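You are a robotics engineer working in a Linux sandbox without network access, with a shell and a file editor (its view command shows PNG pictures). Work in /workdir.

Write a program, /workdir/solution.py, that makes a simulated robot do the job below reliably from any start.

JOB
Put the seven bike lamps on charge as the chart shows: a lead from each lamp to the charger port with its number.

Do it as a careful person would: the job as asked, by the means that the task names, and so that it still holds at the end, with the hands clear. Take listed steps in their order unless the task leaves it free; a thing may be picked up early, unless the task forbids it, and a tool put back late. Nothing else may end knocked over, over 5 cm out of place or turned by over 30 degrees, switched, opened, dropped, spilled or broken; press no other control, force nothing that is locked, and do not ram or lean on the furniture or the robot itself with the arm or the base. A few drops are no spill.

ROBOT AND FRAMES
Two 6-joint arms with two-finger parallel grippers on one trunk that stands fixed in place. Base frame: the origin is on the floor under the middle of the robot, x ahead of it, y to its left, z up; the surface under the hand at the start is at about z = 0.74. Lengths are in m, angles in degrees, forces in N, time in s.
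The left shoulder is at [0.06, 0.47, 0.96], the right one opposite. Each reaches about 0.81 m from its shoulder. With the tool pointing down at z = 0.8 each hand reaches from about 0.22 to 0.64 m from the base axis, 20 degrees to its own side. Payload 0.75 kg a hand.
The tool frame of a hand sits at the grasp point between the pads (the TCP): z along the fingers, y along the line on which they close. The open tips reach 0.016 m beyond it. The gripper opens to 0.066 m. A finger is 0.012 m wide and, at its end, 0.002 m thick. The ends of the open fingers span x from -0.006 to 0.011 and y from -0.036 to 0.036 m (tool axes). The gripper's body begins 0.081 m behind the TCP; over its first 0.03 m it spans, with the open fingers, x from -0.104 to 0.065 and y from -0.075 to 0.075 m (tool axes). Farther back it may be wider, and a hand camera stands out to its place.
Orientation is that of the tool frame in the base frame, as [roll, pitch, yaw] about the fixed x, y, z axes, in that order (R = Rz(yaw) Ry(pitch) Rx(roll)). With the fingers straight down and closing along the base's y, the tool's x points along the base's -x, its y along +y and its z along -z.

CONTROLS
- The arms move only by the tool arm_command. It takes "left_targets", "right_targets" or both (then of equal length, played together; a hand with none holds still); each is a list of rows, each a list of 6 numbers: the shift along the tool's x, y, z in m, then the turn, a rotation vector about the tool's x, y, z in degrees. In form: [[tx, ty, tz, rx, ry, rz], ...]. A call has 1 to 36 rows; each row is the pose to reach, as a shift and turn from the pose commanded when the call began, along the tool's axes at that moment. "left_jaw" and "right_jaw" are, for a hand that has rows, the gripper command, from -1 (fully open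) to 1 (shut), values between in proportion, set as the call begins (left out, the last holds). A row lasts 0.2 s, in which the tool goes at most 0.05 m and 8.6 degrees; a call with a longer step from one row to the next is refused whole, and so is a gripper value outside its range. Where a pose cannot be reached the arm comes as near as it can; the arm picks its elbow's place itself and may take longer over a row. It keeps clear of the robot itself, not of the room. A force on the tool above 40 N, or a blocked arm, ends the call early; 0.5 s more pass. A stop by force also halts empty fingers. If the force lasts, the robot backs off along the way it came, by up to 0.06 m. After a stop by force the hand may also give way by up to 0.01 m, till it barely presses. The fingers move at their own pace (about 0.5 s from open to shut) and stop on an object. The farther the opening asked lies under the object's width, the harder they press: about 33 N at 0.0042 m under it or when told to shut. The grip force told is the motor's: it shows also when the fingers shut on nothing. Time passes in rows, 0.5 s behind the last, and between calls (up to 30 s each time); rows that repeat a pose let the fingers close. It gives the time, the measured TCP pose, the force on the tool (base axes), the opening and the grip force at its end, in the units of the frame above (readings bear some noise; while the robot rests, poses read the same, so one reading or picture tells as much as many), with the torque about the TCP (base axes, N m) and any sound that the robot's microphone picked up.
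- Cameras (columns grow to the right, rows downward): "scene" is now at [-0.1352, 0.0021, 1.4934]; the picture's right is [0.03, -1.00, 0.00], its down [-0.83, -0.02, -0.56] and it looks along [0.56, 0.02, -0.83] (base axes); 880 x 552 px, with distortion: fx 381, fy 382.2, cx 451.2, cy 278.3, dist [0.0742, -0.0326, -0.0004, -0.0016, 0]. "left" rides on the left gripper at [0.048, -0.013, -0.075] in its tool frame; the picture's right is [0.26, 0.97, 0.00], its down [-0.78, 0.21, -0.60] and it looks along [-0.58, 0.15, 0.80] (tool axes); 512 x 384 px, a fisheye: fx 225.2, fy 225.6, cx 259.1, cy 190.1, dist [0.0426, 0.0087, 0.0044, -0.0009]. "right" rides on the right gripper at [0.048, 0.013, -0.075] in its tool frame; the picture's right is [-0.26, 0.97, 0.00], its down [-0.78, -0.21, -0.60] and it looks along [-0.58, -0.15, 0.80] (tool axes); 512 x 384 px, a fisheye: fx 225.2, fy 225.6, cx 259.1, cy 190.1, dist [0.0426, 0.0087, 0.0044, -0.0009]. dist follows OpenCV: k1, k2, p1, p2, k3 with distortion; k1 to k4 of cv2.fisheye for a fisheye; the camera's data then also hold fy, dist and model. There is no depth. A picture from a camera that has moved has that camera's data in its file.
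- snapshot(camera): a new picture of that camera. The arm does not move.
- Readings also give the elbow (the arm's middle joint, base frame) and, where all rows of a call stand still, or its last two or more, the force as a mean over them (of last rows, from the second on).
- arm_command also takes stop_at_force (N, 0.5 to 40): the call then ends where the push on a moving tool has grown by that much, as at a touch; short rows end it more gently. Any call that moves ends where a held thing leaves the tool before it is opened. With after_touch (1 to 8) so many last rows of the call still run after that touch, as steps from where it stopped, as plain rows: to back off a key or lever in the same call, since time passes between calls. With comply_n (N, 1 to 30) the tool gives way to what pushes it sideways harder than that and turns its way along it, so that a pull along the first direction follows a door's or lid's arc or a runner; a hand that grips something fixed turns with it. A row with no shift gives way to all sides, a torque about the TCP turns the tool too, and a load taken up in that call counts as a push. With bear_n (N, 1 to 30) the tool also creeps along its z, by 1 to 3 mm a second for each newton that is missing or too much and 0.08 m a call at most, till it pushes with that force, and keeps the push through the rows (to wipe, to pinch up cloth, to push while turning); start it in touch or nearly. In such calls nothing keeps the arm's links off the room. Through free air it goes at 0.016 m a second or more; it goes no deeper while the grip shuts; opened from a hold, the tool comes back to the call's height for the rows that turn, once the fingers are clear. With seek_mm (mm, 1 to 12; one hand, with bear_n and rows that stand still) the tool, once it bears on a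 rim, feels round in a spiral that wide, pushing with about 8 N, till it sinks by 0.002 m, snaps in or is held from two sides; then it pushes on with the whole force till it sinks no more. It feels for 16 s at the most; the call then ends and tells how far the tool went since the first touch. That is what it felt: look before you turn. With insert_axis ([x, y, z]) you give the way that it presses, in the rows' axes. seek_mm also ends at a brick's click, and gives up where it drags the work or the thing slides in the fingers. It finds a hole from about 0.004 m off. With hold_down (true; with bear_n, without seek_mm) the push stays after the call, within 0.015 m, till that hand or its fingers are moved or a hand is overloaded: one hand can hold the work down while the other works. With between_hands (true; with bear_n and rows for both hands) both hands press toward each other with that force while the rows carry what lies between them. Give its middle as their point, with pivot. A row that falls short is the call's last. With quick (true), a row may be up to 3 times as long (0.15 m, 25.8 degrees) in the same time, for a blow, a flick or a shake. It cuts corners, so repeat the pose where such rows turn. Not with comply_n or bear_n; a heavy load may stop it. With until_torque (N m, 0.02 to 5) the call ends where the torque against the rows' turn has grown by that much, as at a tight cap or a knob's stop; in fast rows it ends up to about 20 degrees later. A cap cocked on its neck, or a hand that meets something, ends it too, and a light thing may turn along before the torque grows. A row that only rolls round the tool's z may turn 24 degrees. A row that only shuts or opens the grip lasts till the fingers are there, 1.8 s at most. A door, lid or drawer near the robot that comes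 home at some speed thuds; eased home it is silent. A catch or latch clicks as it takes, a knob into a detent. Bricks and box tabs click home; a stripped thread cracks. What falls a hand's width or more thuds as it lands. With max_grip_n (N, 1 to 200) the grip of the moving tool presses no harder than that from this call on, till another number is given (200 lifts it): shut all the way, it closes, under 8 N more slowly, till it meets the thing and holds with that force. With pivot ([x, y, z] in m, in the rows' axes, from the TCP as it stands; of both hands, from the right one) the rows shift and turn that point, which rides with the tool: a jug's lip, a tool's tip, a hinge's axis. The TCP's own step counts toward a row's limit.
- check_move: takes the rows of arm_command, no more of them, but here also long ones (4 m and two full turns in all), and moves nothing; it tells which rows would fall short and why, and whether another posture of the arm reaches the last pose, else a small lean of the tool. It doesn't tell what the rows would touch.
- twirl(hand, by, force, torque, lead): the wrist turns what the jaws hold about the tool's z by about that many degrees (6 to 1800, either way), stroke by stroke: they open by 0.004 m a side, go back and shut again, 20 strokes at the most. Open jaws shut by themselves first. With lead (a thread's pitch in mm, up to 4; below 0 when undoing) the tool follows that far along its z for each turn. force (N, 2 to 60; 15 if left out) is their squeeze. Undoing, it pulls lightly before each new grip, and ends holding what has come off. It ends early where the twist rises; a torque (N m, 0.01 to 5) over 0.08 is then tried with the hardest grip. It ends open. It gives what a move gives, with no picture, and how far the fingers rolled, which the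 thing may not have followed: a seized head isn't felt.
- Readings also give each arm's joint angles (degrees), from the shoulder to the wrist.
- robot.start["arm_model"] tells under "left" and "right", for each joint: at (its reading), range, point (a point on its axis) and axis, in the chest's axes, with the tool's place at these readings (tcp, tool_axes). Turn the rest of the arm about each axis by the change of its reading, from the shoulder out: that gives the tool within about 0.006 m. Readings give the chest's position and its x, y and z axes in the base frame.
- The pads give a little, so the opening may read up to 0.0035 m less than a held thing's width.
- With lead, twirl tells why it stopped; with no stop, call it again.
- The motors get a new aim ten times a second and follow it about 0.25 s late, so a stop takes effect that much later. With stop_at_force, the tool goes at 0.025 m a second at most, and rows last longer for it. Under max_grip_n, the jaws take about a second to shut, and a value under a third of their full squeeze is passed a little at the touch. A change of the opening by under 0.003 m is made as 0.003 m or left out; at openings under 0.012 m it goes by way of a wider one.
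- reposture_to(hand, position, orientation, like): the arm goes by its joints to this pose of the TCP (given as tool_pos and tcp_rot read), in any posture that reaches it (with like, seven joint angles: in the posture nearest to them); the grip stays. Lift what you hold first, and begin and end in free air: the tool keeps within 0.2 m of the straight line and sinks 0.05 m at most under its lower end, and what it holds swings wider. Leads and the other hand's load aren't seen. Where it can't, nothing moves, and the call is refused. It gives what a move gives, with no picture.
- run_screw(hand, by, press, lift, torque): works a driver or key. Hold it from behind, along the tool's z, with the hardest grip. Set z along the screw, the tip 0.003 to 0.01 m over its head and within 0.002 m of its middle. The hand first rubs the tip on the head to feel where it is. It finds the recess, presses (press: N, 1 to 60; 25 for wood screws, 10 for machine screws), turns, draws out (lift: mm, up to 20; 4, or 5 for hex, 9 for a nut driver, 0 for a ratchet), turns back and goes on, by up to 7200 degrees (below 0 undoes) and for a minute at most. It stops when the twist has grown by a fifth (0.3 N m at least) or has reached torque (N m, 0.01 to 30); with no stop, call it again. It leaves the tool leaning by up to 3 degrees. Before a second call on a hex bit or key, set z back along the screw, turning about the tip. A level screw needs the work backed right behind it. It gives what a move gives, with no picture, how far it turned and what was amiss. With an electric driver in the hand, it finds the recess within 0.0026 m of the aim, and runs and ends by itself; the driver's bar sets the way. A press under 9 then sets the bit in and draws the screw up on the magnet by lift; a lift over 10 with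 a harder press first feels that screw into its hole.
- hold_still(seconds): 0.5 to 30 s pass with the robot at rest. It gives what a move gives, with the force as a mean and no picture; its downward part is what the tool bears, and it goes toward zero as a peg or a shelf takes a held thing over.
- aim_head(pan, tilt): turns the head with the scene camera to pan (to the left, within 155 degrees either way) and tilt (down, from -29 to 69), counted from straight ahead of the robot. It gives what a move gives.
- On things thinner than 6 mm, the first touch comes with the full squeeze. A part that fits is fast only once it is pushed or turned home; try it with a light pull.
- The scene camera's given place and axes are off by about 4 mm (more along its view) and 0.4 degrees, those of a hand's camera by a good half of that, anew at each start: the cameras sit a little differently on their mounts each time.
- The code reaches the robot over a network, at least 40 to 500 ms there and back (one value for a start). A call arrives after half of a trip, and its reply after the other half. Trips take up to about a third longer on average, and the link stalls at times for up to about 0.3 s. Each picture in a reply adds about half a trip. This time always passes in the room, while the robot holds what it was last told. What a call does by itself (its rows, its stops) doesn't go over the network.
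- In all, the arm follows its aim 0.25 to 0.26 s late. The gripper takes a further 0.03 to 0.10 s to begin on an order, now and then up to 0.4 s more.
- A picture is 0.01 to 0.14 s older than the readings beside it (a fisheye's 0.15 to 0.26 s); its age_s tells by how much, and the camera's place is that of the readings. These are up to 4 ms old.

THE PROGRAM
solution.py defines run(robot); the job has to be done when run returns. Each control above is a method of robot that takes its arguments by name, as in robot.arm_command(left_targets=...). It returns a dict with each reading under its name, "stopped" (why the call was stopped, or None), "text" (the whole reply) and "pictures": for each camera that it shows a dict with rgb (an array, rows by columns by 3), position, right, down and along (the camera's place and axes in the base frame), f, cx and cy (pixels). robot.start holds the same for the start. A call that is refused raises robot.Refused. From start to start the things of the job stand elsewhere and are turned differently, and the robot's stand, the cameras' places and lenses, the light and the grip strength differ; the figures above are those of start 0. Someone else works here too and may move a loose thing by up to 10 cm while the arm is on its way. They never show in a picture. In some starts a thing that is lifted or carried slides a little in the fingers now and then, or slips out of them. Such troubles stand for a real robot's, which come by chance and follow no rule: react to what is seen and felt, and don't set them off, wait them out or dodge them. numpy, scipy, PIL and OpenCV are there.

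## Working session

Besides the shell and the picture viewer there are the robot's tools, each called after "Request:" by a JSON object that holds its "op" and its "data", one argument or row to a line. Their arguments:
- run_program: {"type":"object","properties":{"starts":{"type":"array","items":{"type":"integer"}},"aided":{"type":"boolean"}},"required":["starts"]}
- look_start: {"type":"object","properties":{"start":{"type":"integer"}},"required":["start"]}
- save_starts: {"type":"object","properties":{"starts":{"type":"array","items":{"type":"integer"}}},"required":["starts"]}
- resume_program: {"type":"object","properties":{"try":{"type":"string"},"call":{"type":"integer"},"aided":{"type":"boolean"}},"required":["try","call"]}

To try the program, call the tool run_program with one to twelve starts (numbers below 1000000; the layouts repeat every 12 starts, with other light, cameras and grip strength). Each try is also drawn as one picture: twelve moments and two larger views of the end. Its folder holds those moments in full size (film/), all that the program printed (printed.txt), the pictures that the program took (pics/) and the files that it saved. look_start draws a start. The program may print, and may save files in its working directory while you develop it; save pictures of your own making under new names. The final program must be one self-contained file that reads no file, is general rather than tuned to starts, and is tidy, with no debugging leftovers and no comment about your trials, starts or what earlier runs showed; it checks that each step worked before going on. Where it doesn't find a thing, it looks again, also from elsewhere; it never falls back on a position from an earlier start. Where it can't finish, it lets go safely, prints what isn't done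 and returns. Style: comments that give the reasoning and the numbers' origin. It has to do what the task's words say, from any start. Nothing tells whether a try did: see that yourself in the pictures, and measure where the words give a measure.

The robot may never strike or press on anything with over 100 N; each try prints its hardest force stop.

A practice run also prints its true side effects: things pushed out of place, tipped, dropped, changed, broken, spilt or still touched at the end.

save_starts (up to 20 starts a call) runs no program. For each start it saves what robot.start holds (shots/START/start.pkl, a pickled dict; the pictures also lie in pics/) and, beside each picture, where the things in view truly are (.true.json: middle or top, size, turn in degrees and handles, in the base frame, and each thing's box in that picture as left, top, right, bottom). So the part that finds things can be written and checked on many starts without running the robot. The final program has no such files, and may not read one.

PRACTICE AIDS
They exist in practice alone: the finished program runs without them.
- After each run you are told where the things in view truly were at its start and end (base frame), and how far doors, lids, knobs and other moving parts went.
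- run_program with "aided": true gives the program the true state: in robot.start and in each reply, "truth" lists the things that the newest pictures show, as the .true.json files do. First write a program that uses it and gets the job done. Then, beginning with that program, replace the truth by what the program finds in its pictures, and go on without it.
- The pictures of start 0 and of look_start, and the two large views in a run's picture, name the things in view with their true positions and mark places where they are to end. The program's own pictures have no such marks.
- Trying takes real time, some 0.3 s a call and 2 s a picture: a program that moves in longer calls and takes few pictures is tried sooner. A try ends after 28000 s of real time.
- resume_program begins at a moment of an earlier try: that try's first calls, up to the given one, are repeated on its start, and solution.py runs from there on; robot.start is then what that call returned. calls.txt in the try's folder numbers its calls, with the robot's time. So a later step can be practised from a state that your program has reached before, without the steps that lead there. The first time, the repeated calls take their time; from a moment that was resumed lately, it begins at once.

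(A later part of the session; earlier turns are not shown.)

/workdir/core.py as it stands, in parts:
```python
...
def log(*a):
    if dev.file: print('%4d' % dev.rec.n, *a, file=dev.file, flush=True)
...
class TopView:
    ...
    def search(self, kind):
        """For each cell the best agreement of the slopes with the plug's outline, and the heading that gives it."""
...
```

Request:
{"op": "run_program", "data": {
  "starts": [48,49,50,51,52,53,54,55,56,57,58,59],
  "aided": true
}}

```text
start 48: the program ran to its end; ended at 357 s after 273 calls; force stops 0; side effects: lamp lead1 b is still touched; picture: runs/016_start48/film.png
truly, at the start (base frame, m): black charging lead middle [0.313, 0.258, 0.743]; wide flat plug middle [0.4, 0.34, 0.745], turned -54.0 degrees; round plug middle [0.423, 0.305, 0.746], turned -57.0 degrees; black charging lead middle [0.298, 0.153, 0.744]; wide flat plug middle [0.422, 0.128, 0.745], turned -103.0 degrees; round plug middle [0.392, 0.097, 0.746], turned -106.0 degrees; black charging lead middle [0.294, 0.06, 0.742]; wide flat plug middle [0.41, 0.033, 0.745], turned -113.0 degrees; round plug middle [0.394, -0.005, 0.746], turned -113.0 degrees; black charging lead middle [0.377, -0.213, 0.742]; wide flat plug middle [0.476, -0.162, 0.745], turned -59.0 degrees; round plug middle [0.498, -0.198, 0.746], turned -59.0 degrees; white charging lead middle [0.307, 0.195, 0.743]; wide flat plug middle [0.417, 0.219, 0.745], turned -88.0 degrees; small flat plug middle [0.43, 0.183, 0.744], turned -93.0 degrees; white charging lead middle [0.289, -0.092, 0.742]
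truly, at the end (base frame, m): black charging lead middle [0.313, 0.259, 0.743]; wide flat plug middle [0.4, 0.34, 0.745], turned -54.0 degrees; round plug middle [0.423, 0.305, 0.746], turned -57.0 degrees; black charging lead middle [0.362, 0.272, 0.759]; wide flat plug middle [0.412, 0.158, 0.746], turned -161.0 degrees; round plug middle [0.455, 0.25, 0.801], turned -90.0 degrees; black charging lead middle [0.294, 0.06, 0.742]; wide flat plug middle [0.41, 0.033, 0.745], turned -113.0 degrees; round plug middle [0.394, -0.005, 0.746], turned -113.0 degrees; black charging lead middle [0.377, -0.213, 0.742]; wide flat plug middle [0.476, -0.162, 0.745], turned -59.0 degrees; round plug middle [0.498, -0.198, 0.746], turned -59.0 degrees; white charging lead middle [0.307, 0.195, 0.743]; wide flat plug middle [0.417, 0.219, 0.745], turned -88.0 degrees; small flat plug middle [0.43, 0.183, 0.744], turned -93.0 degrees; white charging lead middle [0.289, -0.092, 0.742]
real 2169

start 49: the program ran to its end; ended at 425 s after 275 calls; force stops 0; side effects: lamp lead1 a is still touched; picture: runs/016_start49/film.png
truly, at the start (base frame, m): black charging lead middle [0.311, 0.365, 0.743]; wide flat plug middle [0.446, 0.357, 0.745], turned -96.0 degrees; round plug middle [0.399, 0.323, 0.746], turned -90.0 degrees; black charging lead middle [0.344, 0.08, 0.742]; wide flat plug middle [0.43, 0.162, 0.745], turned -57.0 degrees; round plug middle [0.453, 0.127, 0.746], turned -57.0 degrees; black charging lead middle [0.293, -0.023, 0.743]; wide flat plug middle [0.403, 0.04, 0.745], turned -66.0 degrees; round plug middle [0.398, 0.003, 0.746], turned -62.0 degrees; black charging lead middle [0.343, -0.2, 0.742]; wide flat plug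 middle [0.437, -0.132, 0.745], turned -58.0 degrees; round plug middle [0.46, -0.168, 0.746], turned -58.0 degrees; white charging lead middle [0.358, 0.284, 0.742]; wide flat plug middle [0.474, 0.262, 0.745], turned -108.0 degrees; small flat plug middle [0.459, 0.224, 0.744], turned -114.0 degrees; white charging lead middle [0.328, -0.073, 0.742]
truly, at the end (base frame, m): black charging lead middle [0.311, 0.365, 0.743]; wide flat plug middle [0.446, 0.357, 0.745], turned -96.0 degrees; round plug middle [0.399, 0.323, 0.746], turned -90.0 degrees; black charging lead middle [0.344, 0.059, 0.752]; wide flat plug middle [0.461, 0.072, 0.782], turned -90.0 degrees; round plug middle [0.449, 0.091, 0.746], turned -67.0 degrees; black charging lead middle [0.293, -0.024, 0.743]; wide flat plug middle [0.403, 0.038, 0.745], turned -61.0 degrees; round plug middle [0.398, 0.003, 0.746], turned -62.0 degrees; black charging lead middle [0.343, -0.2, 0.742]; wide flat plug middle [0.437, -0.132, 0.745], turned -58.0 degrees; round plug middle [0.46, -0.168, 0.746], turned -58.0 degrees; white charging lead middle [0.358, 0.284, 0.742]; wide flat plug middle [0.474, 0.262, 0.745], turned -108.0 degrees; small flat plug middle [0.459, 0.224, 0.744], turned -114.0 degrees; white charging lead middle [0.328, -0.073, 0.742]
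real 2137

start 50: the program ran to its end; ended at 387 s after 219 calls; force stops 3, the hardest at 40 N; side effects: lamp lead3 a is still touched; picture: runs/016_start50/film.png
truly, at the start (base frame, m): black charging lead middle [0.346, 0.333, 0.742]; wide flat plug middle [0.454, 0.383, 0.745], turned -75.0 degrees; round plug middle [0.465, 0.342, 0.746], turned -75.0 degrees; black charging lead middle [0.333, 0.116, 0.742]; wide flat plug middle [0.451, 0.128, 0.745], turned -94.0 degrees; round plug middle [0.448, 0.087, 0.746], turned -94.0 degrees; black charging lead middle [0.329, -0.007, 0.742]; wide flat plug middle [0.436, 0.046, 0.745], turned -74.0 degrees; round plug middle [0.447, 0.005, 0.746], turned -74.0 degrees; black charging lead middle [0.353, -0.225, 0.743]; wide flat plug middle [0.446, -0.151, 0.745], turned -61.0 degrees; round plug middle [0.467, -0.187, 0.746], turned -61.0 degrees; white charging lead middle [0.317, 0.247, 0.742]; wide flat plug middle [0.435, 0.239, 0.745], turned -104.0 degrees; small flat plug middle [0.424, 0.198, 0.744], turned -104.0 degrees; white charging lead middle [0.353, -0.089, 0.742]
truly, at the end (base frame, m): black charging lead middle [0.346, 0.333, 0.742]; wide flat plug middle [0.454, 0.383, 0.745], turned -75.0 degrees; round plug middle [0.465, 0.342, 0.746], turned -75.0 degrees; black charging lead middle [0.333, 0.116, 0.742]; wide flat plug middle [0.451, 0.128, 0.745], turned -94.0 degrees; round plug middle [0.448, 0.087, 0.746], turned -94.0 degrees; black charging lead middle [0.329, -0.007, 0.742]; wide flat plug middle [0.436, 0.046, 0.745], turned -74.0 degrees; round plug middle [0.447, 0.005, 0.746], turned -74.0 degrees; black charging lead middle [0.355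, -0.152, 0.753]; wide flat plug middle [0.456, -0.085, 0.784], turned -89.0 degrees; round plug middle [0.482, -0.196, 0.746], turned -87.0 degrees; white charging lead middle [0.317, 0.247, 0.742]; wide flat plug middle [0.435, 0.239, 0.745], turned -104.0 degrees; small flat plug middle [0.424, 0.198, 0.744], turned -104.0 degrees; white charging lead middle [0.353, -0.089, 0.742]
real 2155

start 51: the program ran to its end; ended at 396 s after 276 calls; force stops 0; side effects: lamp lead1 b is still touched; picture: runs/016_start51/film.png
truly, at the start (base frame, m): black charging lead middle [0.377, 0.302, 0.742]; wide flat plug middle [0.493, 0.325, 0.745], turned -89.0 degrees; round plug middle [0.495, 0.283, 0.746], turned -89.0 degrees; black charging lead middle [0.281, 0.108, 0.742]; wide flat plug middle [0.391, 0.152, 0.745], turned -78.0 degrees; round plug middle [0.4, 0.111, 0.746], turned -78.0 degrees; black charging lead middle [0.333, 0.013, 0.742]; wide flat plug middle [0.448, 0.044, 0.745], turned -85.0 degrees; round plug middle [0.452, 0.002, 0.746], turned -85.0 degrees; black charging lead middle [0.308, -0.205, 0.742]; wide flat plug middle [0.406, -0.137, 0.745], turned -65.0 degrees; round plug middle [0.423, -0.175, 0.746], turned -65.0 degrees; white charging lead middle [0.272, 0.184, 0.742]; wide flat plug middle [0.374, 0.245, 0.745], turned -69.0 degrees; small flat plug middle [0.388, 0.205, 0.744], turned -69.0 degrees; white charging lead middle [0.335, -0.083, 0.742]
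truly, at the end (base frame, m): black charging lead middle [0.377, 0.302, 0.742]; wide flat plug middle [0.493, 0.325, 0.745], turned -89.0 degrees; round plug middle [0.495, 0.283, 0.746], turned -89.0 degrees; black charging lead middle [0.348, 0.274, 0.759]; wide flat plug middle [0.381, 0.156, 0.746], turned -160.0 degrees; round plug middle [0.456, 0.251, 0.802], turned -90.0 degrees; black charging lead middle [0.333, 0.013, 0.742]; wide flat plug middle [0.448, 0.044, 0.745], turned -85.0 degrees; round plug middle [0.452, 0.002, 0.746], turned -85.0 degrees; black charging lead middle [0.308, -0.205, 0.742]; wide flat plug middle [0.406, -0.137, 0.745], turned -65.0 degrees; round plug middle [0.423, -0.175, 0.746], turned -65.0 degrees; white charging lead middle [0.273, 0.184, 0.742]; wide flat plug middle [0.376, 0.245, 0.745], turned -69.0 degrees; small flat plug middle [0.388, 0.206, 0.744], turned -70.0 degrees; white charging lead middle [0.335, -0.083, 0.742]
real 2224

start 52: the program ran to its end; ended at 350 s after 201 calls; force stops 0; side effects: lamp lead1 a is still touched; picture: runs/016_start52/film.png
truly, at the start (base frame, m): black charging lead middle [0.302, 0.287, 0.743]; wide flat plug middle [0.4, 0.354, 0.745], turned -66.0 degrees; round plug middle [0.417, 0.316, 0.746], turned -69.0 degrees; black charging lead middle [0.29, 0.187, 0.744]; wide flat plug middle [0.397, 0.135, 0.745], turned -124.0 degrees; round plug middle [0.373, 0.101, 0.746], turned -125.0 degrees; black charging lead middle [0.351, 0.035, 0.742]; wide flat plug middle [0.469, 0.056, 0.745], turned -90.0 degrees; round plug middle [0.469, 0.014, 0.746], turned -90.0 degrees; black charging lead middle [0.36, -0.164, 0.744]; wide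 flat plug middle [0.475, -0.129, 0.745], turned -81.0 degrees; round plug middle [0.478, -0.171, 0.746], turned -81.0 degrees; white charging lead middle [0.286, 0.236, 0.745]; wide flat plug middle [0.398, 0.264, 0.745], turned -86.0 degrees; small flat plug middle [0.405, 0.224, 0.744], turned -90.0 degrees; white charging lead middle [0.297, -0.104, 0.742]
truly, at the end (base frame, m): black charging lead middle [0.355, 0.214, 0.743]; wide flat plug middle [0.386, 0.327, 0.745], turned -22.0 degrees; round plug middle [0.418, 0.314, 0.746], turned -26.0 degrees; black charging lead middle [0.349, 0.082, 0.75]; wide flat plug middle [0.455, 0.011, 0.776], turned -90.0 degrees; round plug middle [0.417, 0.064, 0.746], turned -97.0 degrees; black charging lead middle [0.351, 0.035, 0.742]; wide flat plug middle [0.469, 0.056, 0.745], turned -90.0 degrees; round plug middle [0.469, 0.014, 0.746], turned -90.0 degrees; black charging lead middle [0.36, -0.164, 0.744]; wide flat plug middle [0.475, -0.129, 0.745], turned -81.0 degrees; round plug middle [0.478, -0.171, 0.746], turned -81.0 degrees; white charging lead middle [0.351, 0.156, 0.744]; wide flat plug middle [0.429, 0.251, 0.745], turned -45.0 degrees; small flat plug middle [0.44, 0.224, 0.744], turned -39.0 degrees; white charging lead middle [0.297, -0.104, 0.742]
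real 2236

start 53: the program ran to its end; ended at 351 s after 272 calls; force stops 1, the hardest at 40 N; side effects: lamp lead3 a is still touched; picture: runs/016_start53/film.png
truly, at the start (base frame, m): black charging lead middle [0.357, 0.381, 0.742]; wide flat plug middle [0.475, 0.394, 0.745], turned -94.0 degrees; round plug middle [0.472, 0.352, 0.746], turned -94.0 degrees; black charging lead middle [0.342, 0.078, 0.744]; wide flat plug middle [0.447, 0.146, 0.745], turned -67.0 degrees; round plug middle [0.451, 0.105, 0.746], turned -66.0 degrees; black charging lead middle [0.29, 0.008, 0.744]; wide flat plug middle [0.402, 0.048, 0.745], turned -83.0 degrees; round plug middle [0.41, 0.006, 0.746], turned -82.0 degrees; black charging lead middle [0.366, -0.165, 0.742]; wide flat plug middle [0.485, -0.157, 0.745], turned -96.0 degrees; round plug middle [0.481, -0.199, 0.746], turned -96.0 degrees; white charging lead middle [0.332, 0.187, 0.742]; wide flat plug middle [0.442, 0.233, 0.745], turned -77.0 degrees; small flat plug middle [0.45, 0.192, 0.744], turned -77.0 degrees; white charging lead middle [0.353, 0.01, 0.743]
truly, at the end (base frame, m): black charging lead middle [0.357, 0.381, 0.742]; wide flat plug middle [0.475, 0.394, 0.745], turned -94.0 degrees; round plug middle [0.472, 0.352, 0.746], turned -94.0 degrees; black charging lead middle [0.342, 0.078, 0.744]; wide flat plug middle [0.447, 0.146, 0.745], turned -67.0 degrees; round plug middle [0.451, 0.105, 0.746], turned -66.0 degrees; black charging lead middle [0.29, 0.008, 0.744]; wide flat plug middle [0.402, 0.048, 0.745], turned -83.0 degrees; round plug middle [0.41, 0.006, 0.746], turned -82.0 degrees; black charging lead middle [0.359, -0.097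, 0.751]; wide flat plug middle [0.456, -0.022, 0.779], turned -89.0 degrees; round plug middle [0.478, -0.193, 0.746], turned -123.0 degrees; white charging lead middle [0.332, 0.187, 0.742]; wide flat plug middle [0.442, 0.233, 0.745], turned -77.0 degrees; small flat plug middle [0.45, 0.192, 0.744], turned -77.0 degrees; white charging lead middle [0.353, 0.01, 0.743]
real 1884

start 54: the program ran to its end; ended at 407 s after 248 calls; force stops 0; side effects: lamp lead1 b is still touched; picture: runs/016_start54/film.png
truly, at the start (base frame, m): black charging lead middle [0.266, 0.343, 0.742]; wide flat plug middle [0.385, 0.35, 0.745], turned -97.0 degrees; round plug middle [0.38, 0.308, 0.746], turned -97.0 degrees; black charging lead middle [0.321, 0.159, 0.742]; wide flat plug middle [0.447, 0.163, 0.745], turned -87.0 degrees; round plug middle [0.426, 0.131, 0.746], turned -95.0 degrees; black charging lead middle [0.34, 0.08, 0.742]; wide flat plug middle [0.457, 0.056, 0.745], turned -108.0 degrees; round plug middle [0.442, 0.018, 0.746], turned -113.0 degrees; black charging lead middle [0.361, -0.157, 0.743]; wide flat plug middle [0.479, -0.162, 0.745], turned -99.0 degrees; round plug middle [0.472, -0.203, 0.746], turned -103.0 degrees; white charging lead middle [0.365, 0.287, 0.742]; wide flat plug middle [0.486, 0.301, 0.745], turned -115.0 degrees; small flat plug middle [0.467, 0.264, 0.744], turned -115.0 degrees; white charging lead middle [0.319, -0.108, 0.743]
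truly, at the end (base frame, m): black charging lead middle [0.272, 0.344, 0.742]; wide flat plug middle [0.385, 0.35, 0.745], turned -97.0 degrees; round plug middle [0.392, 0.314, 0.746], turned -98.0 degrees; black charging lead middle [0.359, 0.268, 0.757]; wide flat plug middle [0.451, 0.189, 0.745], turned -140.0 degrees; round plug middle [0.459, 0.25, 0.801], turned -89.0 degrees; black charging lead middle [0.34, 0.08, 0.742]; wide flat plug middle [0.457, 0.056, 0.745], turned -108.0 degrees; round plug middle [0.442, 0.018, 0.746], turned -113.0 degrees; black charging lead middle [0.361, -0.157, 0.743]; wide flat plug middle [0.479, -0.162, 0.745], turned -99.0 degrees; round plug middle [0.472, -0.203, 0.746], turned -103.0 degrees; white charging lead middle [0.365, 0.288, 0.742]; wide flat plug middle [0.486, 0.301, 0.745], turned -115.0 degrees; small flat plug middle [0.467, 0.264, 0.744], turned -115.0 degrees; white charging lead middle [0.319, -0.108, 0.743]
real 2301

start 55: the program ran to its end; ended at 447 s after 214 calls; force stops 1, the hardest at 40 N; side effects: lamp lead1 a is still touched; picture: runs/016_start55/film.png
truly, at the start (base frame, m): black charging lead middle [0.282, 0.292, 0.742]; wide flat plug middle [0.379, 0.362, 0.745], turned -64.0 degrees; round plug middle [0.397, 0.324, 0.746], turned -64.0 degrees; black charging lead middle [0.29, 0.06, 0.742]; wide flat plug middle [0.382, 0.136, 0.745], turned -61.0 degrees; round plug middle [0.403, 0.099, 0.746], turned -61.0 degrees; black charging lead middle [0.363, 0.119, 0.744]; wide flat plug middle [0.48, 0.135, 0.745], turned -96.0 degrees; round plug middle [0.475, 0.093, 0.746], turned -96.0 degrees; black charging lead middle [0.287,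 -0.104, 0.744]; wide flat plug middle [0.395, -0.152, 0.746], turned -129.0 degrees; round plug middle [0.372, -0.19, 0.746], turned -123.0 degrees; white charging lead middle [0.363, 0.285, 0.744]; wide flat plug middle [0.483, 0.266, 0.745], turned -121.0 degrees; small flat plug middle [0.461, 0.23, 0.744], turned -121.0 degrees; white charging lead middle [0.354, -0.102, 0.743]
truly, at the end (base frame, m): black charging lead middle [0.282, 0.292, 0.742]; wide flat plug middle [0.379, 0.362, 0.745], turned -64.0 degrees; round plug middle [0.397, 0.324, 0.746], turned -64.0 degrees; black charging lead middle [0.347, 0.082, 0.748]; wide flat plug middle [0.459, 0.106, 0.779], turned -90.0 degrees; round plug middle [0.45, 0.111, 0.746], turned -47.0 degrees; black charging lead middle [0.366, 0.089, 0.744]; wide flat plug middle [0.48, 0.133, 0.745], turned -84.0 degrees; round plug middle [0.477, 0.086, 0.746], turned -76.0 degrees; black charging lead middle [0.287, -0.104, 0.744]; wide flat plug middle [0.395, -0.152, 0.746], turned -129.0 degrees; round plug middle [0.372, -0.19, 0.746], turned -123.0 degrees; white charging lead middle [0.363, 0.285, 0.744]; wide flat plug middle [0.483, 0.266, 0.745], turned -121.0 degrees; small flat plug middle [0.461, 0.23, 0.744], turned -121.0 degrees; white charging lead middle [0.354, -0.102, 0.743]
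real 2197

start 56: the program ran to its end; ended at 446 s after 221 calls; force stops 11, the hardest at 47 N; side effects: lamp lead3 a is still touched; picture: runs/016_start56/film.png
truly, at the start (base frame, m): black charging lead middle [0.387, 0.312, 0.742]; wide flat plug middle [0.501, 0.347, 0.745], turned -83.0 degrees; round plug middle [0.506, 0.305, 0.746], turned -83.0 degrees; black charging lead middle [0.293, 0.185, 0.743]; wide flat plug middle [0.405, 0.145, 0.745], turned -118.0 degrees; round plug middle [0.384, 0.108, 0.746], turned -120.0 degrees; black charging lead middle [0.318, 0.069, 0.742]; wide flat plug middle [0.434, 0.042, 0.745], turned -113.0 degrees; round plug middle [0.418, 0.004, 0.746], turned -113.0 degrees; black charging lead middle [0.339, -0.133, 0.742]; wide flat plug middle [0.456, -0.138, 0.745], turned -101.0 degrees; round plug middle [0.45, -0.179, 0.746], turned -103.0 degrees; white charging lead middle [0.348, 0.204, 0.743]; wide flat plug middle [0.451, 0.245, 0.745], turned -87.0 degrees; small flat plug middle [0.474, 0.205, 0.744], turned -80.0 degrees; white charging lead middle [0.327, -0.068, 0.743]
truly, at the end (base frame, m): black charging lead middle [0.387, 0.312, 0.742]; wide flat plug middle [0.501, 0.347, 0.745], turned -83.0 degrees; round plug middle [0.506, 0.305, 0.746], turned -83.0 degrees; black charging lead middle [0.293, 0.185, 0.743]; wide flat plug middle [0.405, 0.145, 0.745], turned -118.0 degrees; round plug middle [0.384, 0.108, 0.746], turned -120.0 degrees; black charging lead middle [0.318, 0.069, 0.742]; wide flat plug middle [0.434, 0.042, 0.745], turned -113.0 degrees; round plug middle [0.418, 0.004, 0.746], turned -113.0 degrees; black charging lead middle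 [0.337, -0.092, 0.751]; wide flat plug middle [0.45, -0.052, 0.778], turned -88.0 degrees; round plug middle [0.446, -0.173, 0.746], turned -121.0 degrees; white charging lead middle [0.348, 0.204, 0.743]; wide flat plug middle [0.451, 0.245, 0.745], turned -87.0 degrees; small flat plug middle [0.474, 0.205, 0.744], turned -80.0 degrees; white charging lead middle [0.326, -0.068, 0.742]
real 2154

start 57: the program ran to its end; ended at 411 s after 274 calls; force stops 0; side effects: lamp lead1 b is still touched; picture: runs/016_start57/film.png
truly, at the start (base frame, m): black charging lead middle [0.333, 0.39, 0.742]; wide flat plug middle [0.452, 0.389, 0.745], turned -100.0 degrees; round plug middle [0.445, 0.348, 0.746], turned -100.0 degrees; black charging lead middle [0.305, 0.13, 0.742]; wide flat plug middle [0.426, 0.162, 0.745], turned -73.0 degrees; round plug middle [0.415, 0.129, 0.746], turned -82.0 degrees; black charging lead middle [0.333, 0.051, 0.742]; wide flat plug middle [0.448, 0.078, 0.745], turned -84.0 degrees; round plug middle [0.452, 0.037, 0.746], turned -88.0 degrees; black charging lead middle [0.358, -0.197, 0.742]; wide flat plug middle [0.45, -0.142, 0.745], turned -80.0 degrees; round plug middle [0.485, -0.174, 0.746], turned -73.0 degrees; white charging lead middle [0.384, 0.19, 0.742]; wide flat plug middle [0.495, 0.233, 0.745], turned -79.0 degrees; small flat plug middle [0.502, 0.191, 0.744], turned -79.0 degrees; white charging lead middle [0.283, -0.057, 0.742]
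truly, at the end (base frame, m): black charging lead middle [0.333, 0.39, 0.742]; wide flat plug middle [0.452, 0.389, 0.745], turned -100.0 degrees; round plug middle [0.445, 0.348, 0.746], turned -100.0 degrees; black charging lead middle [0.365, 0.218, 0.758]; wide flat plug middle [0.454, 0.138, 0.745], turned -151.0 degrees; round plug middle [0.457, 0.189, 0.803], turned -91.0 degrees; black charging lead middle [0.333, 0.051, 0.742]; wide flat plug middle [0.448, 0.078, 0.745], turned -84.0 degrees; round plug middle [0.452, 0.037, 0.746], turned -88.0 degrees; black charging lead middle [0.358, -0.197, 0.742]; wide flat plug middle [0.45, -0.142, 0.745], turned -80.0 degrees; round plug middle [0.485, -0.174, 0.746], turned -73.0 degrees; white charging lead middle [0.384, 0.191, 0.742]; wide flat plug middle [0.495, 0.233, 0.745], turned -79.0 degrees; small flat plug middle [0.502, 0.192, 0.744], turned -82.0 degrees; white charging lead middle [0.283, -0.057, 0.742]
real 2105

start 58: the program ran to its end; ended at 345 s after 273 calls; force stops 0; side effects: lamp lead1 a is still touched; picture: runs/016_start58/film.png
truly, at the start (base frame, m): black charging lead middle [0.308, 0.41, 0.742]; wide flat plug middle [0.419, 0.366, 0.745], turned -122.0 degrees; round plug middle [0.396, 0.33, 0.746], turned -122.0 degrees; black charging lead middle [0.323, 0.165, 0.742]; wide flat plug middle [0.44, 0.141, 0.745], turned -112.0 degrees; round plug middle [0.425, 0.102, 0.746], turned -112.0 degrees; black charging lead middle [0.283, 0.053, 0.742]; wide flat plug middle [0.41, 0.047, 0.745], turned -100.0 degrees; round plug middle [0.386, 0.018, 0.746], turned -93.0 degrees; black charging lead middle [0.311, -0.177, 0.742]; wide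 flat plug middle [0.426, -0.147, 0.745], turned -86.0 degrees; round plug middle [0.429, -0.189, 0.746], turned -86.0 degrees; white charging lead middle [0.349, 0.265, 0.742]; wide flat plug middle [0.465, 0.24, 0.745], turned -112.0 degrees; small flat plug middle [0.448, 0.201, 0.744], turned -112.0 degrees; white charging lead middle [0.342, -0.03, 0.742]
truly, at the end (base frame, m): black charging lead middle [0.308, 0.41, 0.742]; wide flat plug middle [0.419, 0.366, 0.745], turned -122.0 degrees; round plug middle [0.396, 0.33, 0.746], turned -122.0 degrees; black charging lead middle [0.358, 0.09, 0.751]; wide flat plug middle [0.457, 0.074, 0.781], turned -89.0 degrees; round plug middle [0.482, 0.106, 0.746], turned -76.0 degrees; black charging lead middle [0.283, 0.051, 0.742]; wide flat plug middle [0.41, 0.046, 0.745], turned -93.0 degrees; round plug middle [0.386, 0.018, 0.746], turned -93.0 degrees; black charging lead middle [0.311, -0.177, 0.742]; wide flat plug middle [0.426, -0.147, 0.745], turned -86.0 degrees; round plug middle [0.429, -0.189, 0.746], turned -86.0 degrees; white charging lead middle [0.349, 0.265, 0.742]; wide flat plug middle [0.465, 0.24, 0.745], turned -112.0 degrees; small flat plug middle [0.448, 0.201, 0.744], turned -112.0 degrees; white charging lead middle [0.342, -0.03, 0.742]
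real 2035

start 59: the program ran to its end; ended at 320 s after 270 calls; force stops 0; side effects: lamp lead3 a is still touched; picture: runs/016_start59/film.png
truly, at the start (base frame, m): black charging lead middle [0.301, 0.308, 0.742]; wide flat plug middle [0.418, 0.325, 0.745], turned -92.0 degrees; round plug middle [0.417, 0.283, 0.746], turned -92.0 degrees; black charging lead middle [0.353, 0.147, 0.742]; wide flat plug middle [0.472, 0.151, 0.745], turned -98.0 degrees; round plug middle [0.466, 0.109, 0.746], turned -98.0 degrees; black charging lead middle [0.325, 0.034, 0.742]; wide flat plug middle [0.444, 0.029, 0.745], turned -102.0 degrees; round plug middle [0.435, -0.012, 0.746], turned -103.0 degrees; black charging lead middle [0.349, -0.16, 0.743]; wide flat plug middle [0.462, -0.152, 0.745], turned -96.0 degrees; round plug middle [0.469, -0.193, 0.746], turned -98.0 degrees; white charging lead middle [0.38, 0.246, 0.742]; wide flat plug middle [0.5, 0.231, 0.745], turned -119.0 degrees; small flat plug middle [0.479, 0.194, 0.744], turned -119.0 degrees; white charging lead middle [0.307, -0.102, 0.743]
truly, at the end (base frame, m): black charging lead middle [0.301, 0.308, 0.742]; wide flat plug middle [0.418, 0.325, 0.745], turned -92.0 degrees; round plug middle [0.417, 0.283, 0.746], turned -92.0 degrees; black charging lead middle [0.353, 0.147, 0.742]; wide flat plug middle [0.472, 0.151, 0.745], turned -98.0 degrees; round plug middle [0.466, 0.109, 0.746], turned -98.0 degrees; black charging lead middle [0.325, 0.034, 0.742]; wide flat plug middle [0.444, 0.029, 0.745], turned -102.0 degrees; round plug middle [0.435, -0.012, 0.746], turned -102.0 degrees; black charging lead middle [0.351, -0.091, 0.749];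 wide flat plug middle [0.457, -0.024, 0.78], turned -89.0 degrees; round plug middle [0.459, -0.184, 0.746], turned -120.0 degrees; white charging lead middle [0.38, 0.246, 0.742]; wide flat plug middle [0.5, 0.231, 0.745], turned -119.0 degrees; small flat plug middle [0.479, 0.194, 0.744], turned -119.0 degrees; white charging lead middle [0.32, -0.037, 0.743]
real 2073
```

```bash
cd /workdir && cat > /tmp/e4.py <<'E'
import glob,re,collections
tot=collections.defaultdict(lambda:[0,0])
for d in sorted(glob.glob('runs/016_*'),key=lambda d:int(d.split('start')[-1])%3):
    n=int(d.split('start')[-1]); out=[]
    for l in open(d+'/log.txt'):
        m=re.search(r'== trial \d+ (.*) (\d+) t',l)
        if m: out.append('|%s'%m[2]); continue
        m=re.search(r' (probe|seek3|V[A-I]\d) (SNAP|no)',l)
        if m:
            if m[1]!='probe' or m[2]=='SNAP': out.append(m[1].replace('V','')[:2 if m[1][0]!='V' else 1]+('!' if m[2]=='SNAP' else ''))
            key=(m[1][:2],n%3); tot[key][0]+=m[2]=='SNAP'; tot[key][1]+=1
        if 'Traceback' in l: out.append('ERR')
    print(n,n%3,' '.join(out))
for v in sorted({k[0] for k in tot}): print(v,[tuple(tot[v,m]) for m in range(3)])
E
python /tmp/e4.py
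```

```text
57 0 |8 C! |8 D! |8 B! |8 E! |7 H! |7 F! |7 I! |7 A! |9 G! |9 C D B! |9 E! |9 H! |10 F! |10 I! |10 A!
54 0 |8 se! |8 A! |8 G C D |8 B! |7 E H! |7 F I! |7 A! |7 G C! |9 D B E |9 H |9 se F I A
48 0 |8 E H |8 F I! |8 A! |8 G C! |7 D B! |7 E H! |7 F I |7 A! |9 G C! |9 D B! |9 E H F |9 I!
51 0 |8 F! |8 se I! |8 A! |8 G! |7 C D B! |7 E H F |7 I! |7 A G C |9 se D B! |9 E H! |9 F I A |9 G C!
52 1 |2 F I! |2 se! |2 A! |2 G C D |0 B! |0 E H! |0 F I! |0 A! |3 G C D
55 1 |2 se A! |2 G C D! |2 B E H |2 se F I A |0 se G C! |0 D B E |0 H F I |0 A G C
58 1 |2 C! |2 D |2 B! |2 E! |0 H! |0 F! |0 I! |0 A! |3 G! |3 C! |3 D! |3 B! |1 E! |1 H! |1 F! |1 I!
49 1 |2 E H! |2 F I! |2 A! |2 G C! |0 D B! |0 E H! |0 F I! |0 A! |3 se! |3 G! |3 C D! |3 B! |1 E!
59 2 |4 C! |4 D! |4 B! |4 E! |5 H! |5 F! |5 I! |5 A! |6 G! |6 se! |6 C! |6 D! |4 se! |4 se! |4 B! |4 E!
50 2 |4 se E H F |4 se! |4 se! |4 se! |5 I! |5 A! |5 G C! |5 se |6 D |6 B E H
53 2 |4 F! |4 I! |4 se! |4 A! |5 G! |5 C! |5 D |5 B! |6 E! |6 se! |6 H! |6 se! |4 F! |4 I! |4 A! |4 G
56 2 |4 se A |4 G! |4 C D B |4 se! |5 E H F |5 I A G |5 C D B |5 E H F
VA [(7, 10), (6, 8), (4, 6)]
VB [(7, 8), (5, 7), (3, 6)]
VC [(5, 9), (4, 9), (4, 6)]
VD [(1, 8), (3, 8), (2, 6)]
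VE [(2, 9), (3, 8), (3, 7)]
VF [(3, 10), (2, 8), (3, 6)]
VG [(2, 8), (2, 8), (3, 6)]
VH [(5, 9), (5, 7), (2, 6)]
VI [(7, 10), (6, 8), (4, 5)]
pr [(0, 50), (0, 46), (0, 50)]
se [(1, 4), (2, 5), (10, 13)]
```

```bash
cd /workdir && for s in 55 56 54; do echo "#### $s"; grep -E '== trial| (start|probe|seek3|V[A-I][0-9]) |pulled|relay' runs/016_start$s/log.txt | cut -c6-140 | head -42; done
```

```text
#### 55
== trial 0 black wide 2 t 32.8 real 115
   start no [ 1.9 -1.1 -0.2] [-4.5, 4.9, 0.7] [-176.2   22.9 -177. ] 0.0s T [496.  43. 769.] yaw -90.0 tilt 90
   probe no [-1.5  1.2 -0. ] [-7.1, 5.3, 6.4] [-176.6   22.4 -177.1] 3.3s T [499.  41. 770.] yaw -89.0 tilt 90
   seek3 no [-5.2 -0.3 -0.4] [-19.0, 11.6, -4.7] [-178.   20. -179.] 17.8s T [502.  42. 771.] yaw -91.0 tilt 88
   VA0 SNAP [-8.7  0.3  0.3] [-1.7, 2.3, 1.5] [ 179.5   19.6 -179.5] 11.3s T [506.  42. 771.] yaw -91.0 tilt 88
   pulled 18 [36.5 23.1  9.8] gap 16.8
== trial 1 black wide 2 t 82.8 real 396
   start no [ 2.9 -0.6  0.2] [-3.9, 6.3, 1.3] [-175.8   23.  -177.1] 0.0s T [495.  43. 769.] yaw -90.0 tilt 92
   probe no [-1.7  0.9  0.2] [-9.4, 6.0, 7.2] [-176.3   22.3 -177.3] 3.8s T [499.  42. 769.] yaw -90.0 tilt 91
   VG0 no [-4.5 -0.5  0. ] [-18.5, 3.5, 2.7] [-176.8   22.3 -177.2] 3.9s T [502.  42. 770.] yaw -90.0 tilt 91
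   VC1 no [-7.1 -0.4  0.3] [-17.3, 2.8, 4.2] [-177.1   22.3 -176.6] 6.5s T [504.  42. 769.] yaw -89.0 tilt 92
   VD2 SNAP [-9.1 -0.8  0.1] [-16.7, 1.8, -2.3] [-177.3   22.4 -176.2] 3.4s T [506.  41. 769.] yaw -89.0 tilt 92
   pulled 25 [56.5 37.8 14.2] gap 16.8
== trial 2 black wide 2 t 124.1 real 589
   start no [ 1.  -1.5 -0.1] [-2.2, 2.4, 1.1] [-176.2   21.9 -176.2] 0.0s T [497.  43. 770.] yaw -90.0 tilt 91
   probe no [-1.6  0.5 -0.2] [-5.2, 4.5, 7.7] [-176.6   21.4 -176.2] 3.2s T [499.  41. 770.] yaw -89.0 tilt 90
   VB0 no [-6.1 -0.   0.1] [-13.5, 6.9, 1.9] [-177.    18.7 -177.7] 18.1s T [503.  42. 771.] yaw -90.0 tilt 88
   VE1 no [-7.3 -1.1  0.3] [-21.1, 1.7, 2.2] [-177.4   18.3 -177.9] 3.9s T [504.  42. 771.] yaw -90.0 tilt 88
   VH2 no [-7.5 -0.8  0.5] [-20.1, 5.2, 3.6] [-177.6   17.8 -178. ] 6.6s T [504.  42. 771.] yaw -90.0 tilt 87
   pulled 18 [39.  26.   9.6] gap 16.8
== trial 3 black wide 2 t 180.4 real 851
   start no [ 1.3 -0.7 -1. ] [-3.7, 4.3, 0.8] [-176.2   20.9 -177. ] 0.0s T [496.  42. 771.] yaw -90.0 tilt 90
   probe no [-1.1  0.8  0.3] [-7.3, 6.0, 7.2] [-176.7   20.1 -177.1] 3.7s T [498.  41. 770.] yaw -90.0 tilt 90
   seek3 no [-5.9 -0.1  0.5] [-12.0, 2.0, 9.9] [-176.5   18.3 -178.5] 17.9s T [503.  42. 771.] yaw -91.0 tilt 88
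   VF0 no [-6.  -0.5  0.4] [-17.6, 5.0, 6.4] [-176.8   18.  -178.7] 3.8s T [503.  42. 771.] yaw -91.0 tilt 88
   VI1 no [-6.9 -0.9  0.4] [-15.6, -0.6, 2.4] [-176.9   17.4 -178.8] 5.9s T [504.  42. 771.] yaw -91.0 tilt 87
   VA2 no [-8.7 -0.5  1.1] [-21.3, 9.1, -1.2] [ 179.7   13.1 -179.2] 17.7s T [505.  42. 771.] yaw -91.0 tilt 87
   pulled 12 [5.5 3.6 1.4] gap 17.1
== trial 4 black wide 0 t 250.4 real 1208
   start no [ 1.4  0.2 -0. ] [0.3, -0.9, 1.3] [-176.2   18.9 -177. ] 0.0s T [497. 106. 769.] yaw -91.0 tilt 93
   probe no [-1.1  0.2  0.4] [-7.8, 4.8, 8.1] [-176.7   18.3 -177.2] 3.3s T [499. 106. 769.] yaw -91.0 tilt 92
   seek3 no [-4.8 -0.5  0.5] [-15.1, 7.6, -12.8] [-177.4   15.4 -179. ] 17.9s T [502. 106. 770.] yaw -92.0 tilt 91
   VG0 no [-7.9 -0.7  1. ] [-20.8, 5.9, 7.7] [-177.7   14.9 -178.9] 3.9s T [505. 106. 770.] yaw -91.0 tilt 90
   VC1 SNAP [-7.5 -0.1  1.1] [-4.5, 4.0, 6.0] [-178.4   13.7 -177.7] 5.1s T [505. 106. 770.] yaw -90.0 tilt 89
   pulled 18 [28.8 25.7  5.5] gap 16.8
== trial 5 black wide 0 t 303.1 real 1484
   start no [ 0.6 -1.3  0.1] [-3.8, 3.7, 0.2] [-176.3   17.8 -177.8] 0.0s T [497. 107. 769.] yaw -91.0 tilt 94
   probe no [-1.7  0.3  0.7] [-11.3, 7.5, 6.1] [-176.7   17.1 -177.9] 3.8s T [499. 106. 769.] yaw -91.0 tilt 93
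   VD0 no [-4.5 -0.9  0.2] [-18.8, 4.0, -5.4] [-177.1   16.8 -178.3] 3.9s T [502. 106. 769.] yaw -91.0 tilt 93
   VB1 no [-6.4 -0.5  0.5] [-8.5, -1.0, 3.4] [-176.9   13.4 -178.8] 17.5s T [504. 106. 770.] yaw -92.0 tilt 89
   VE2 no [-6.4 -1.4  0.8] [-26.6, 4.8, 3.1] [-177.3   12.5 -177.9] 3.8s T [504. 106. 771.] yaw -90.0 tilt 88
   pulled 12 [17.7 12.3  4.4] gap 16.8
#### 56
== trial 0 black wide 4 t 33.4 real 115
   start no [1.8 1.4 0.1] [-5.7, -7.1, 1.5] [-179.2   19.6  177.1] 0.0s T [497. -24. 769.] yaw -90.0 tilt 92
   probe no [-0.8 -0.8  0. ] [-10.8, -7.7, 6.5] [-178.8   19.1  177.3] 3.9s T [499. -22. 769.] yaw -90.0 tilt 92
   seek3 no [-5.9 -0.4  0.1] [-3.8, -4.5, 1.9] [-178.5   16.2 -178.3] 15.7s T [504. -23. 770.] yaw -86.0 tilt 90
   VA0 no [-7.7 -3.   0.4] [-23.3, -7.9, -5.9] [ 179.9   13.  -176.7] 18.4s T [505. -24. 771.] yaw -85.0 tilt 87
   pulled 32 [-6.6 -0.3 -0.1] gap 16.9
== trial 1 black wide 4 t 94.8 real 424
   start no [-5.7  0.3 -1.2] [18.1, 17.8, -4.7] [177.   27.5 178.6] 0.0s T [504. -23. 770.] yaw -86.0 tilt 90
   probe no [-6.  -0.7 -0.4] [-7.1, -1.1, 9.7] [178.   26.2 178.4] 3.4s T [504. -23. 770.] yaw -87.0 tilt 89
   VG0 SNAP [-7.8 -1.9 -0.7] [-15.3, -0.2, 1.6] [177.9  26.1 178.4] 4.0s T [506. -23. 770.] yaw -87.0 tilt 89
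   pulled 32 [-4.3  0.  -1.8] gap 16.9
   relay (array([ 4. , -0.4, 13.4]), np.float64(36.892491081915836))
== trial 2 black wide 4 t 152.0 real 657
   start no [ 1.4  1.9 -0.4] [-5.6, -7.1, 1.4] [-179.1   20.8  177.2] 0.0s T [497. -24. 770.] yaw -89.0 tilt 91
   probe no [-1.8 -0.4  0.1] [-6.8, -3.4, 7.4] [-178.6   20.2  177.3] 3.9s T [499. -22. 770.] yaw -90.0 tilt 90
   VC0 no [-3.2 -0.6 -0.2] [-13.0, -0.9, -2.7] [-178.3   19.6  177.7] 7.2s T [501. -23. 770.] yaw -89.0 tilt 90
   VD1 no [-3.2 -0.5 -0.1] [-9.1, 6.6, -7.3] [-178.    18.4  177.9] 3.5s T [501. -23. 771.] yaw -89.0 tilt 88
   VB2 no [-5.1 -0.6  0.3] [-11.0, -2.7, 1.3] [-176.5   16.2  179.3] 18.5s T [502. -23. 771.] yaw -88.0 tilt 87
   pulled 12 [23.  22.6 -2.6] gap 16.9
== trial 3 black wide 4 t 205.9 real 919
   start no [ 2.9  2.1 -0.7] [-5.2, -7.0, 0.6] [-178.4   20.6  175.9] 0.0s T [495. -24. 771.] yaw -90.0 tilt 91
   probe no [ 0.1 -0.5  0.5] [-6.5, -3.4, 10.0] [-177.8   19.9  176.2] 3.9s T [498. -21. 770.] yaw -90.0 tilt 90
   seek3 SNAP [-8.7 -0.3  1.2] [-6.3, -6.7, -2.0] [-178.1   17.5  179.4] 14.0s T [506. -22. 770.] yaw -89.0 tilt 90
   pulled 25 [ 71.7 -49.6  16.3] gap 16.8
== trial 4 black wide 5 t 245.8 real 1137
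   start no [2.3 2.2 0.4] [-5.2, -5.4, 1.3] [-179.7   17.7  177.8] 0.0s T [495. -56. 770.] yaw -89.0 tilt 90
   probe no [-1.8 -0.3  0.4] [-6.4, -5.3, 7.5] [-179.3   17.1  177.9] 4.0s T [499. -54. 770.] yaw -89.0 tilt 90
   VE0 no [-4.3 -0.8  0.1] [-17.0, 1.7, 1.4] [-179.3   17.   178.3] 4.2s T [502. -55. 770.] yaw -89.0 tilt 90
   VH1 no [-7.1 -0.5  0.1] [-14.2, 0.0, -0.8] [-179.2   16.6  178.5] 6.7s T [505. -55. 770.] yaw -89.0 tilt 89
   VF2 no [-8.2 -0.6  0.2] [-19.5, -8.2, 1.8] [-179.    15.9  178.9] 3.4s T [505. -55. 770.] yaw -88.0 tilt 89
   pulled 18 [ 40.1 -32.8   5.8] gap 16.8
== trial 5 black wide 5 t 290.9 real 1368
   start no [ 2.5  2.7 -0.2] [-4.8, -4.9, 1.2] [-179.7   17.7  177.5] 0.0s T [495. -56. 770.] yaw -89.0 tilt 90
   probe no [-2.2 -0.2  0.2] [-10.6, -7.4, 6.9] [-179.4   17.2  177.7] 3.9s T [499. -54. 770.] yaw -89.0 tilt 90
   VI0 no [-7.5 -0.8  0.1] [-10.5, 5.0, 3.0] [-179.2   17.2  178. ] 6.3s T [506. -54. 770.] yaw -89.0 tilt 90
   VA1 no [-9.4 -0.6  1.1] [-18.5, -8.8, 0.5] [-177.3   14.8  179.1] 17.7s T [506. -54. 770.] yaw -89.0 tilt 90
   VG2 no [-9.6 -1.1  1.2] [-23.5, -6.8, 4.1] [-177.    14.1  178.2] 3.9s T [506. -54. 770.] yaw -90.0 tilt 89
   pulled 18 [ 42.5 -29.5   9.5] gap 16.8
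== trial 6 black wide 5 t 345.8 real 1664
   start no [ 1.4  1.3 -0.1] [-4.6, -5.7, 0.4] [-179.2   15.9  178.2] 0.0s T [496. -55. 770.] yaw -89.0 tilt 91
   probe no [-1.9 -0.3  0.6] [-10.5, -6.8, 7.2] [-178.8   15.2  178.3] 3.9s T [499. -54. 770.] yaw -89.0 tilt 91
   VC0 no [-7.3 -0.7  0.4] [-9.3, 3.8, 3.6] [-179.    15.4  178.1] 7.3s T [506. -54. 770.] yaw -89.0 tilt 91
#### 54
== trial 0 round 8 t 28.9 real 109
   start no [ 1.4 -2.  -0.4] [-3.5, 0.2, 0.7] [-179.7   12.8 -177.9] 0.0s T [496. 312. 790.] yaw -91.0 tilt 89
   probe no [-0.6 -1.4  1.4] [-6.7, 1.1, 7.0] [-179.9   12.  -177.8] 3.1s T [498. 311. 790.] yaw -90.0 tilt 89
   seek3 SNAP [-8.7 -0.3  0.7] [-1.7, 1.3, 1.8] [ 179.4   10.2 -178.6] 12.7s T [506. 310. 791.] yaw -91.0 tilt 92
   pulled 12 [ 7.5 -0.6  1.4] gap 10.5
== trial 1 round 8 t 58.0 real 293
   start no [ 1.6 -1.1  0.5] [-3.6, 0.8, 0.9] [ 180.    11.6 -177.2] 0.0s T [497. 311. 791.] yaw -90.0 tilt 90
   probe no [-2.9 -0.2  0.9] [-7.5, 2.2, 6.1] [ 179.8   11.  -177.2] 3.1s T [501. 310. 790.] yaw -89.0 tilt 94
   VA0 SNAP [-8.9 -0.   1.2] [-2.2, 0.6, 0.8] [ 179.7    8.1 -177.6] 13.7s T [507. 310. 791.] yaw -89.0 tilt 93
   pulled 12 [8.5 4.  5.5] gap 10.3
== trial 2 round 8 t 87.3 real 462
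   start no [ 1.9 -1.3 -0.4] [-4.6, 0.9, 0.7] [-180.     7.3 -177.5] 0.0s T [496. 311. 792.] yaw -90.0 tilt 91
   probe no [-3.4  0.2 -0.1] [-9.9, 2.8, 5.3] [ 179.8    6.6 -177.5] 3.1s T [501. 310. 792.] yaw -90.0 tilt 91
   VG0 no [-4.7  0.7  0.1] [-15.8, -0.2, -0.5] [ 179.8    6.5 -177.9] 3.3s T [502. 310. 791.] yaw -90.0 tilt 91
   VC1 no [-6.1  0.2  1. ] [-17.9, 0.4, -0.4] [ 179.7    6.2 -178. ] 6.2s T [504. 310. 791.] yaw -89.0 tilt 93
   VD2 no [-6.8  0.5  0.9] [-15.6, 0.9, -4.2] [ 179.5    5.6 -178.2] 3.0s T [504. 310. 791.] yaw -90.0 tilt 92
   pulled 18 [16.3  5.4  8.9] gap 10.3
== trial 3 round 8 t 122.9 real 636
   start no [ 1.4 -1.  -0.4] [-4.4, 1.2, 0.2] [ 179.9    5.4 -177.6] 0.0s T [497. 311. 791.] yaw -90.0 tilt 90
   probe no [-3.  -0.2 -0.2] [-10.6, 2.3, 6.7] [ 179.8    4.8 -177.5] 3.1s T [501. 310. 791.] yaw -90.0 tilt 91
   VB0 SNAP [-7.8  0.1 -0.3] [-1.4, 0.7, 1.6] [ 179.4    2.7 -178.3] 8.6s T [505. 310. 792.] yaw -91.0 tilt 89
   pulled 12 [6.4 4.3 0.4] gap 10.3
== trial 4 round 7 t 147.7 real 796
   start no [ 2.9 -2.2 -0.1] [-3.9, 0.9, 0.3] [ 180.     4.4 -177.5] 0.0s T [495. 372. 792.] yaw -90.0 tilt 90
   probe no [-3.4  0.4 -0.4] [-7.4, 1.3, 6.8] [ 179.9    3.9 -177.9] 3.0s T [501. 370. 792.] yaw -91.0 tilt 90
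   VE0 no [-6.4  0.7 -0.3] [-18.4, -2.7, 1.4] [ 179.7    3.5 -177.9] 3.2s T [504. 370. 792.] yaw -91.0 tilt 90
   VH1 SNAP [-9.3  0.4 -0.5] [-15.7, -0.4, 4.2] [ 179.5    3.1 -178. ] 6.2s T [507. 370. 792.] yaw -91.0 tilt 90
   pulled 18 [15.3  4.5  4.9] gap 10.3
   relay (array([ 5.2, -0.4, 10.4]), np.float64(5.1140980469542825))
== trial 5 round 7 t 198.6 real 1101
   start no [ 2.1 -1.5 -0.3] [-3.3, 0.7, 0.9] [-179.7   13.9 -177.2] 0.0s T [495. 371. 793.] yaw -90.0 tilt 87
   probe no [-4.5 -0.1  0.4] [-9.6, 0.3, 5.4] [-179.8   13.3 -177.4] 3.1s T [501. 370. 792.] yaw -90.0 tilt 89
   VF0 no [-7.4  0.1  0.4] [-16.6, 3.2, 1.3] [-179.5   12.9 -177.3] 3.3s T [504. 370. 792.] yaw -90.0 tilt 89
   VI1 SNAP [-10.8   0.2   2. ] [-23.3, 0.2, 10.6] [-179.    12.  -177.3] 4.3s T [507. 370. 792.] yaw -90.0 tilt 91
   pulled 18 [8.6 4.5 6.8] gap 10.5
== trial 6 round 7 t 225.3 real 1283
   start no [ 1.6 -2.1 -0.4] [-4.1, 0.7, 0.0] [-179.7   10.  -177.1] 0.0s T [496. 372. 793.] yaw -90.0 tilt 89
   probe no [-4.1  0.4  1. ] [-8.7, 1.1, 4.0] [-179.8    9.3 -177.3] 3.2s T [501. 370. 792.] yaw -90.0 tilt 91
   VA0 SNAP [-9.2  0.4  1.3] [-3.9, 1.6, 5.3] [ 179.5    7.  -177.8] 9.8s T [506. 370. 792.] yaw -90.0 tilt 89
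   pulled 12 [7.4 3.7 1.9] gap 10.3
== trial 7 round 7 t 250.9 real 1453
   start no [ 2.7 -0.9 -0.3] [-4.0, 1.2, 0.3] [-179.7    8.1 -177. ] 0.0s T [495. 371. 793.] yaw -90.0 tilt 90
```

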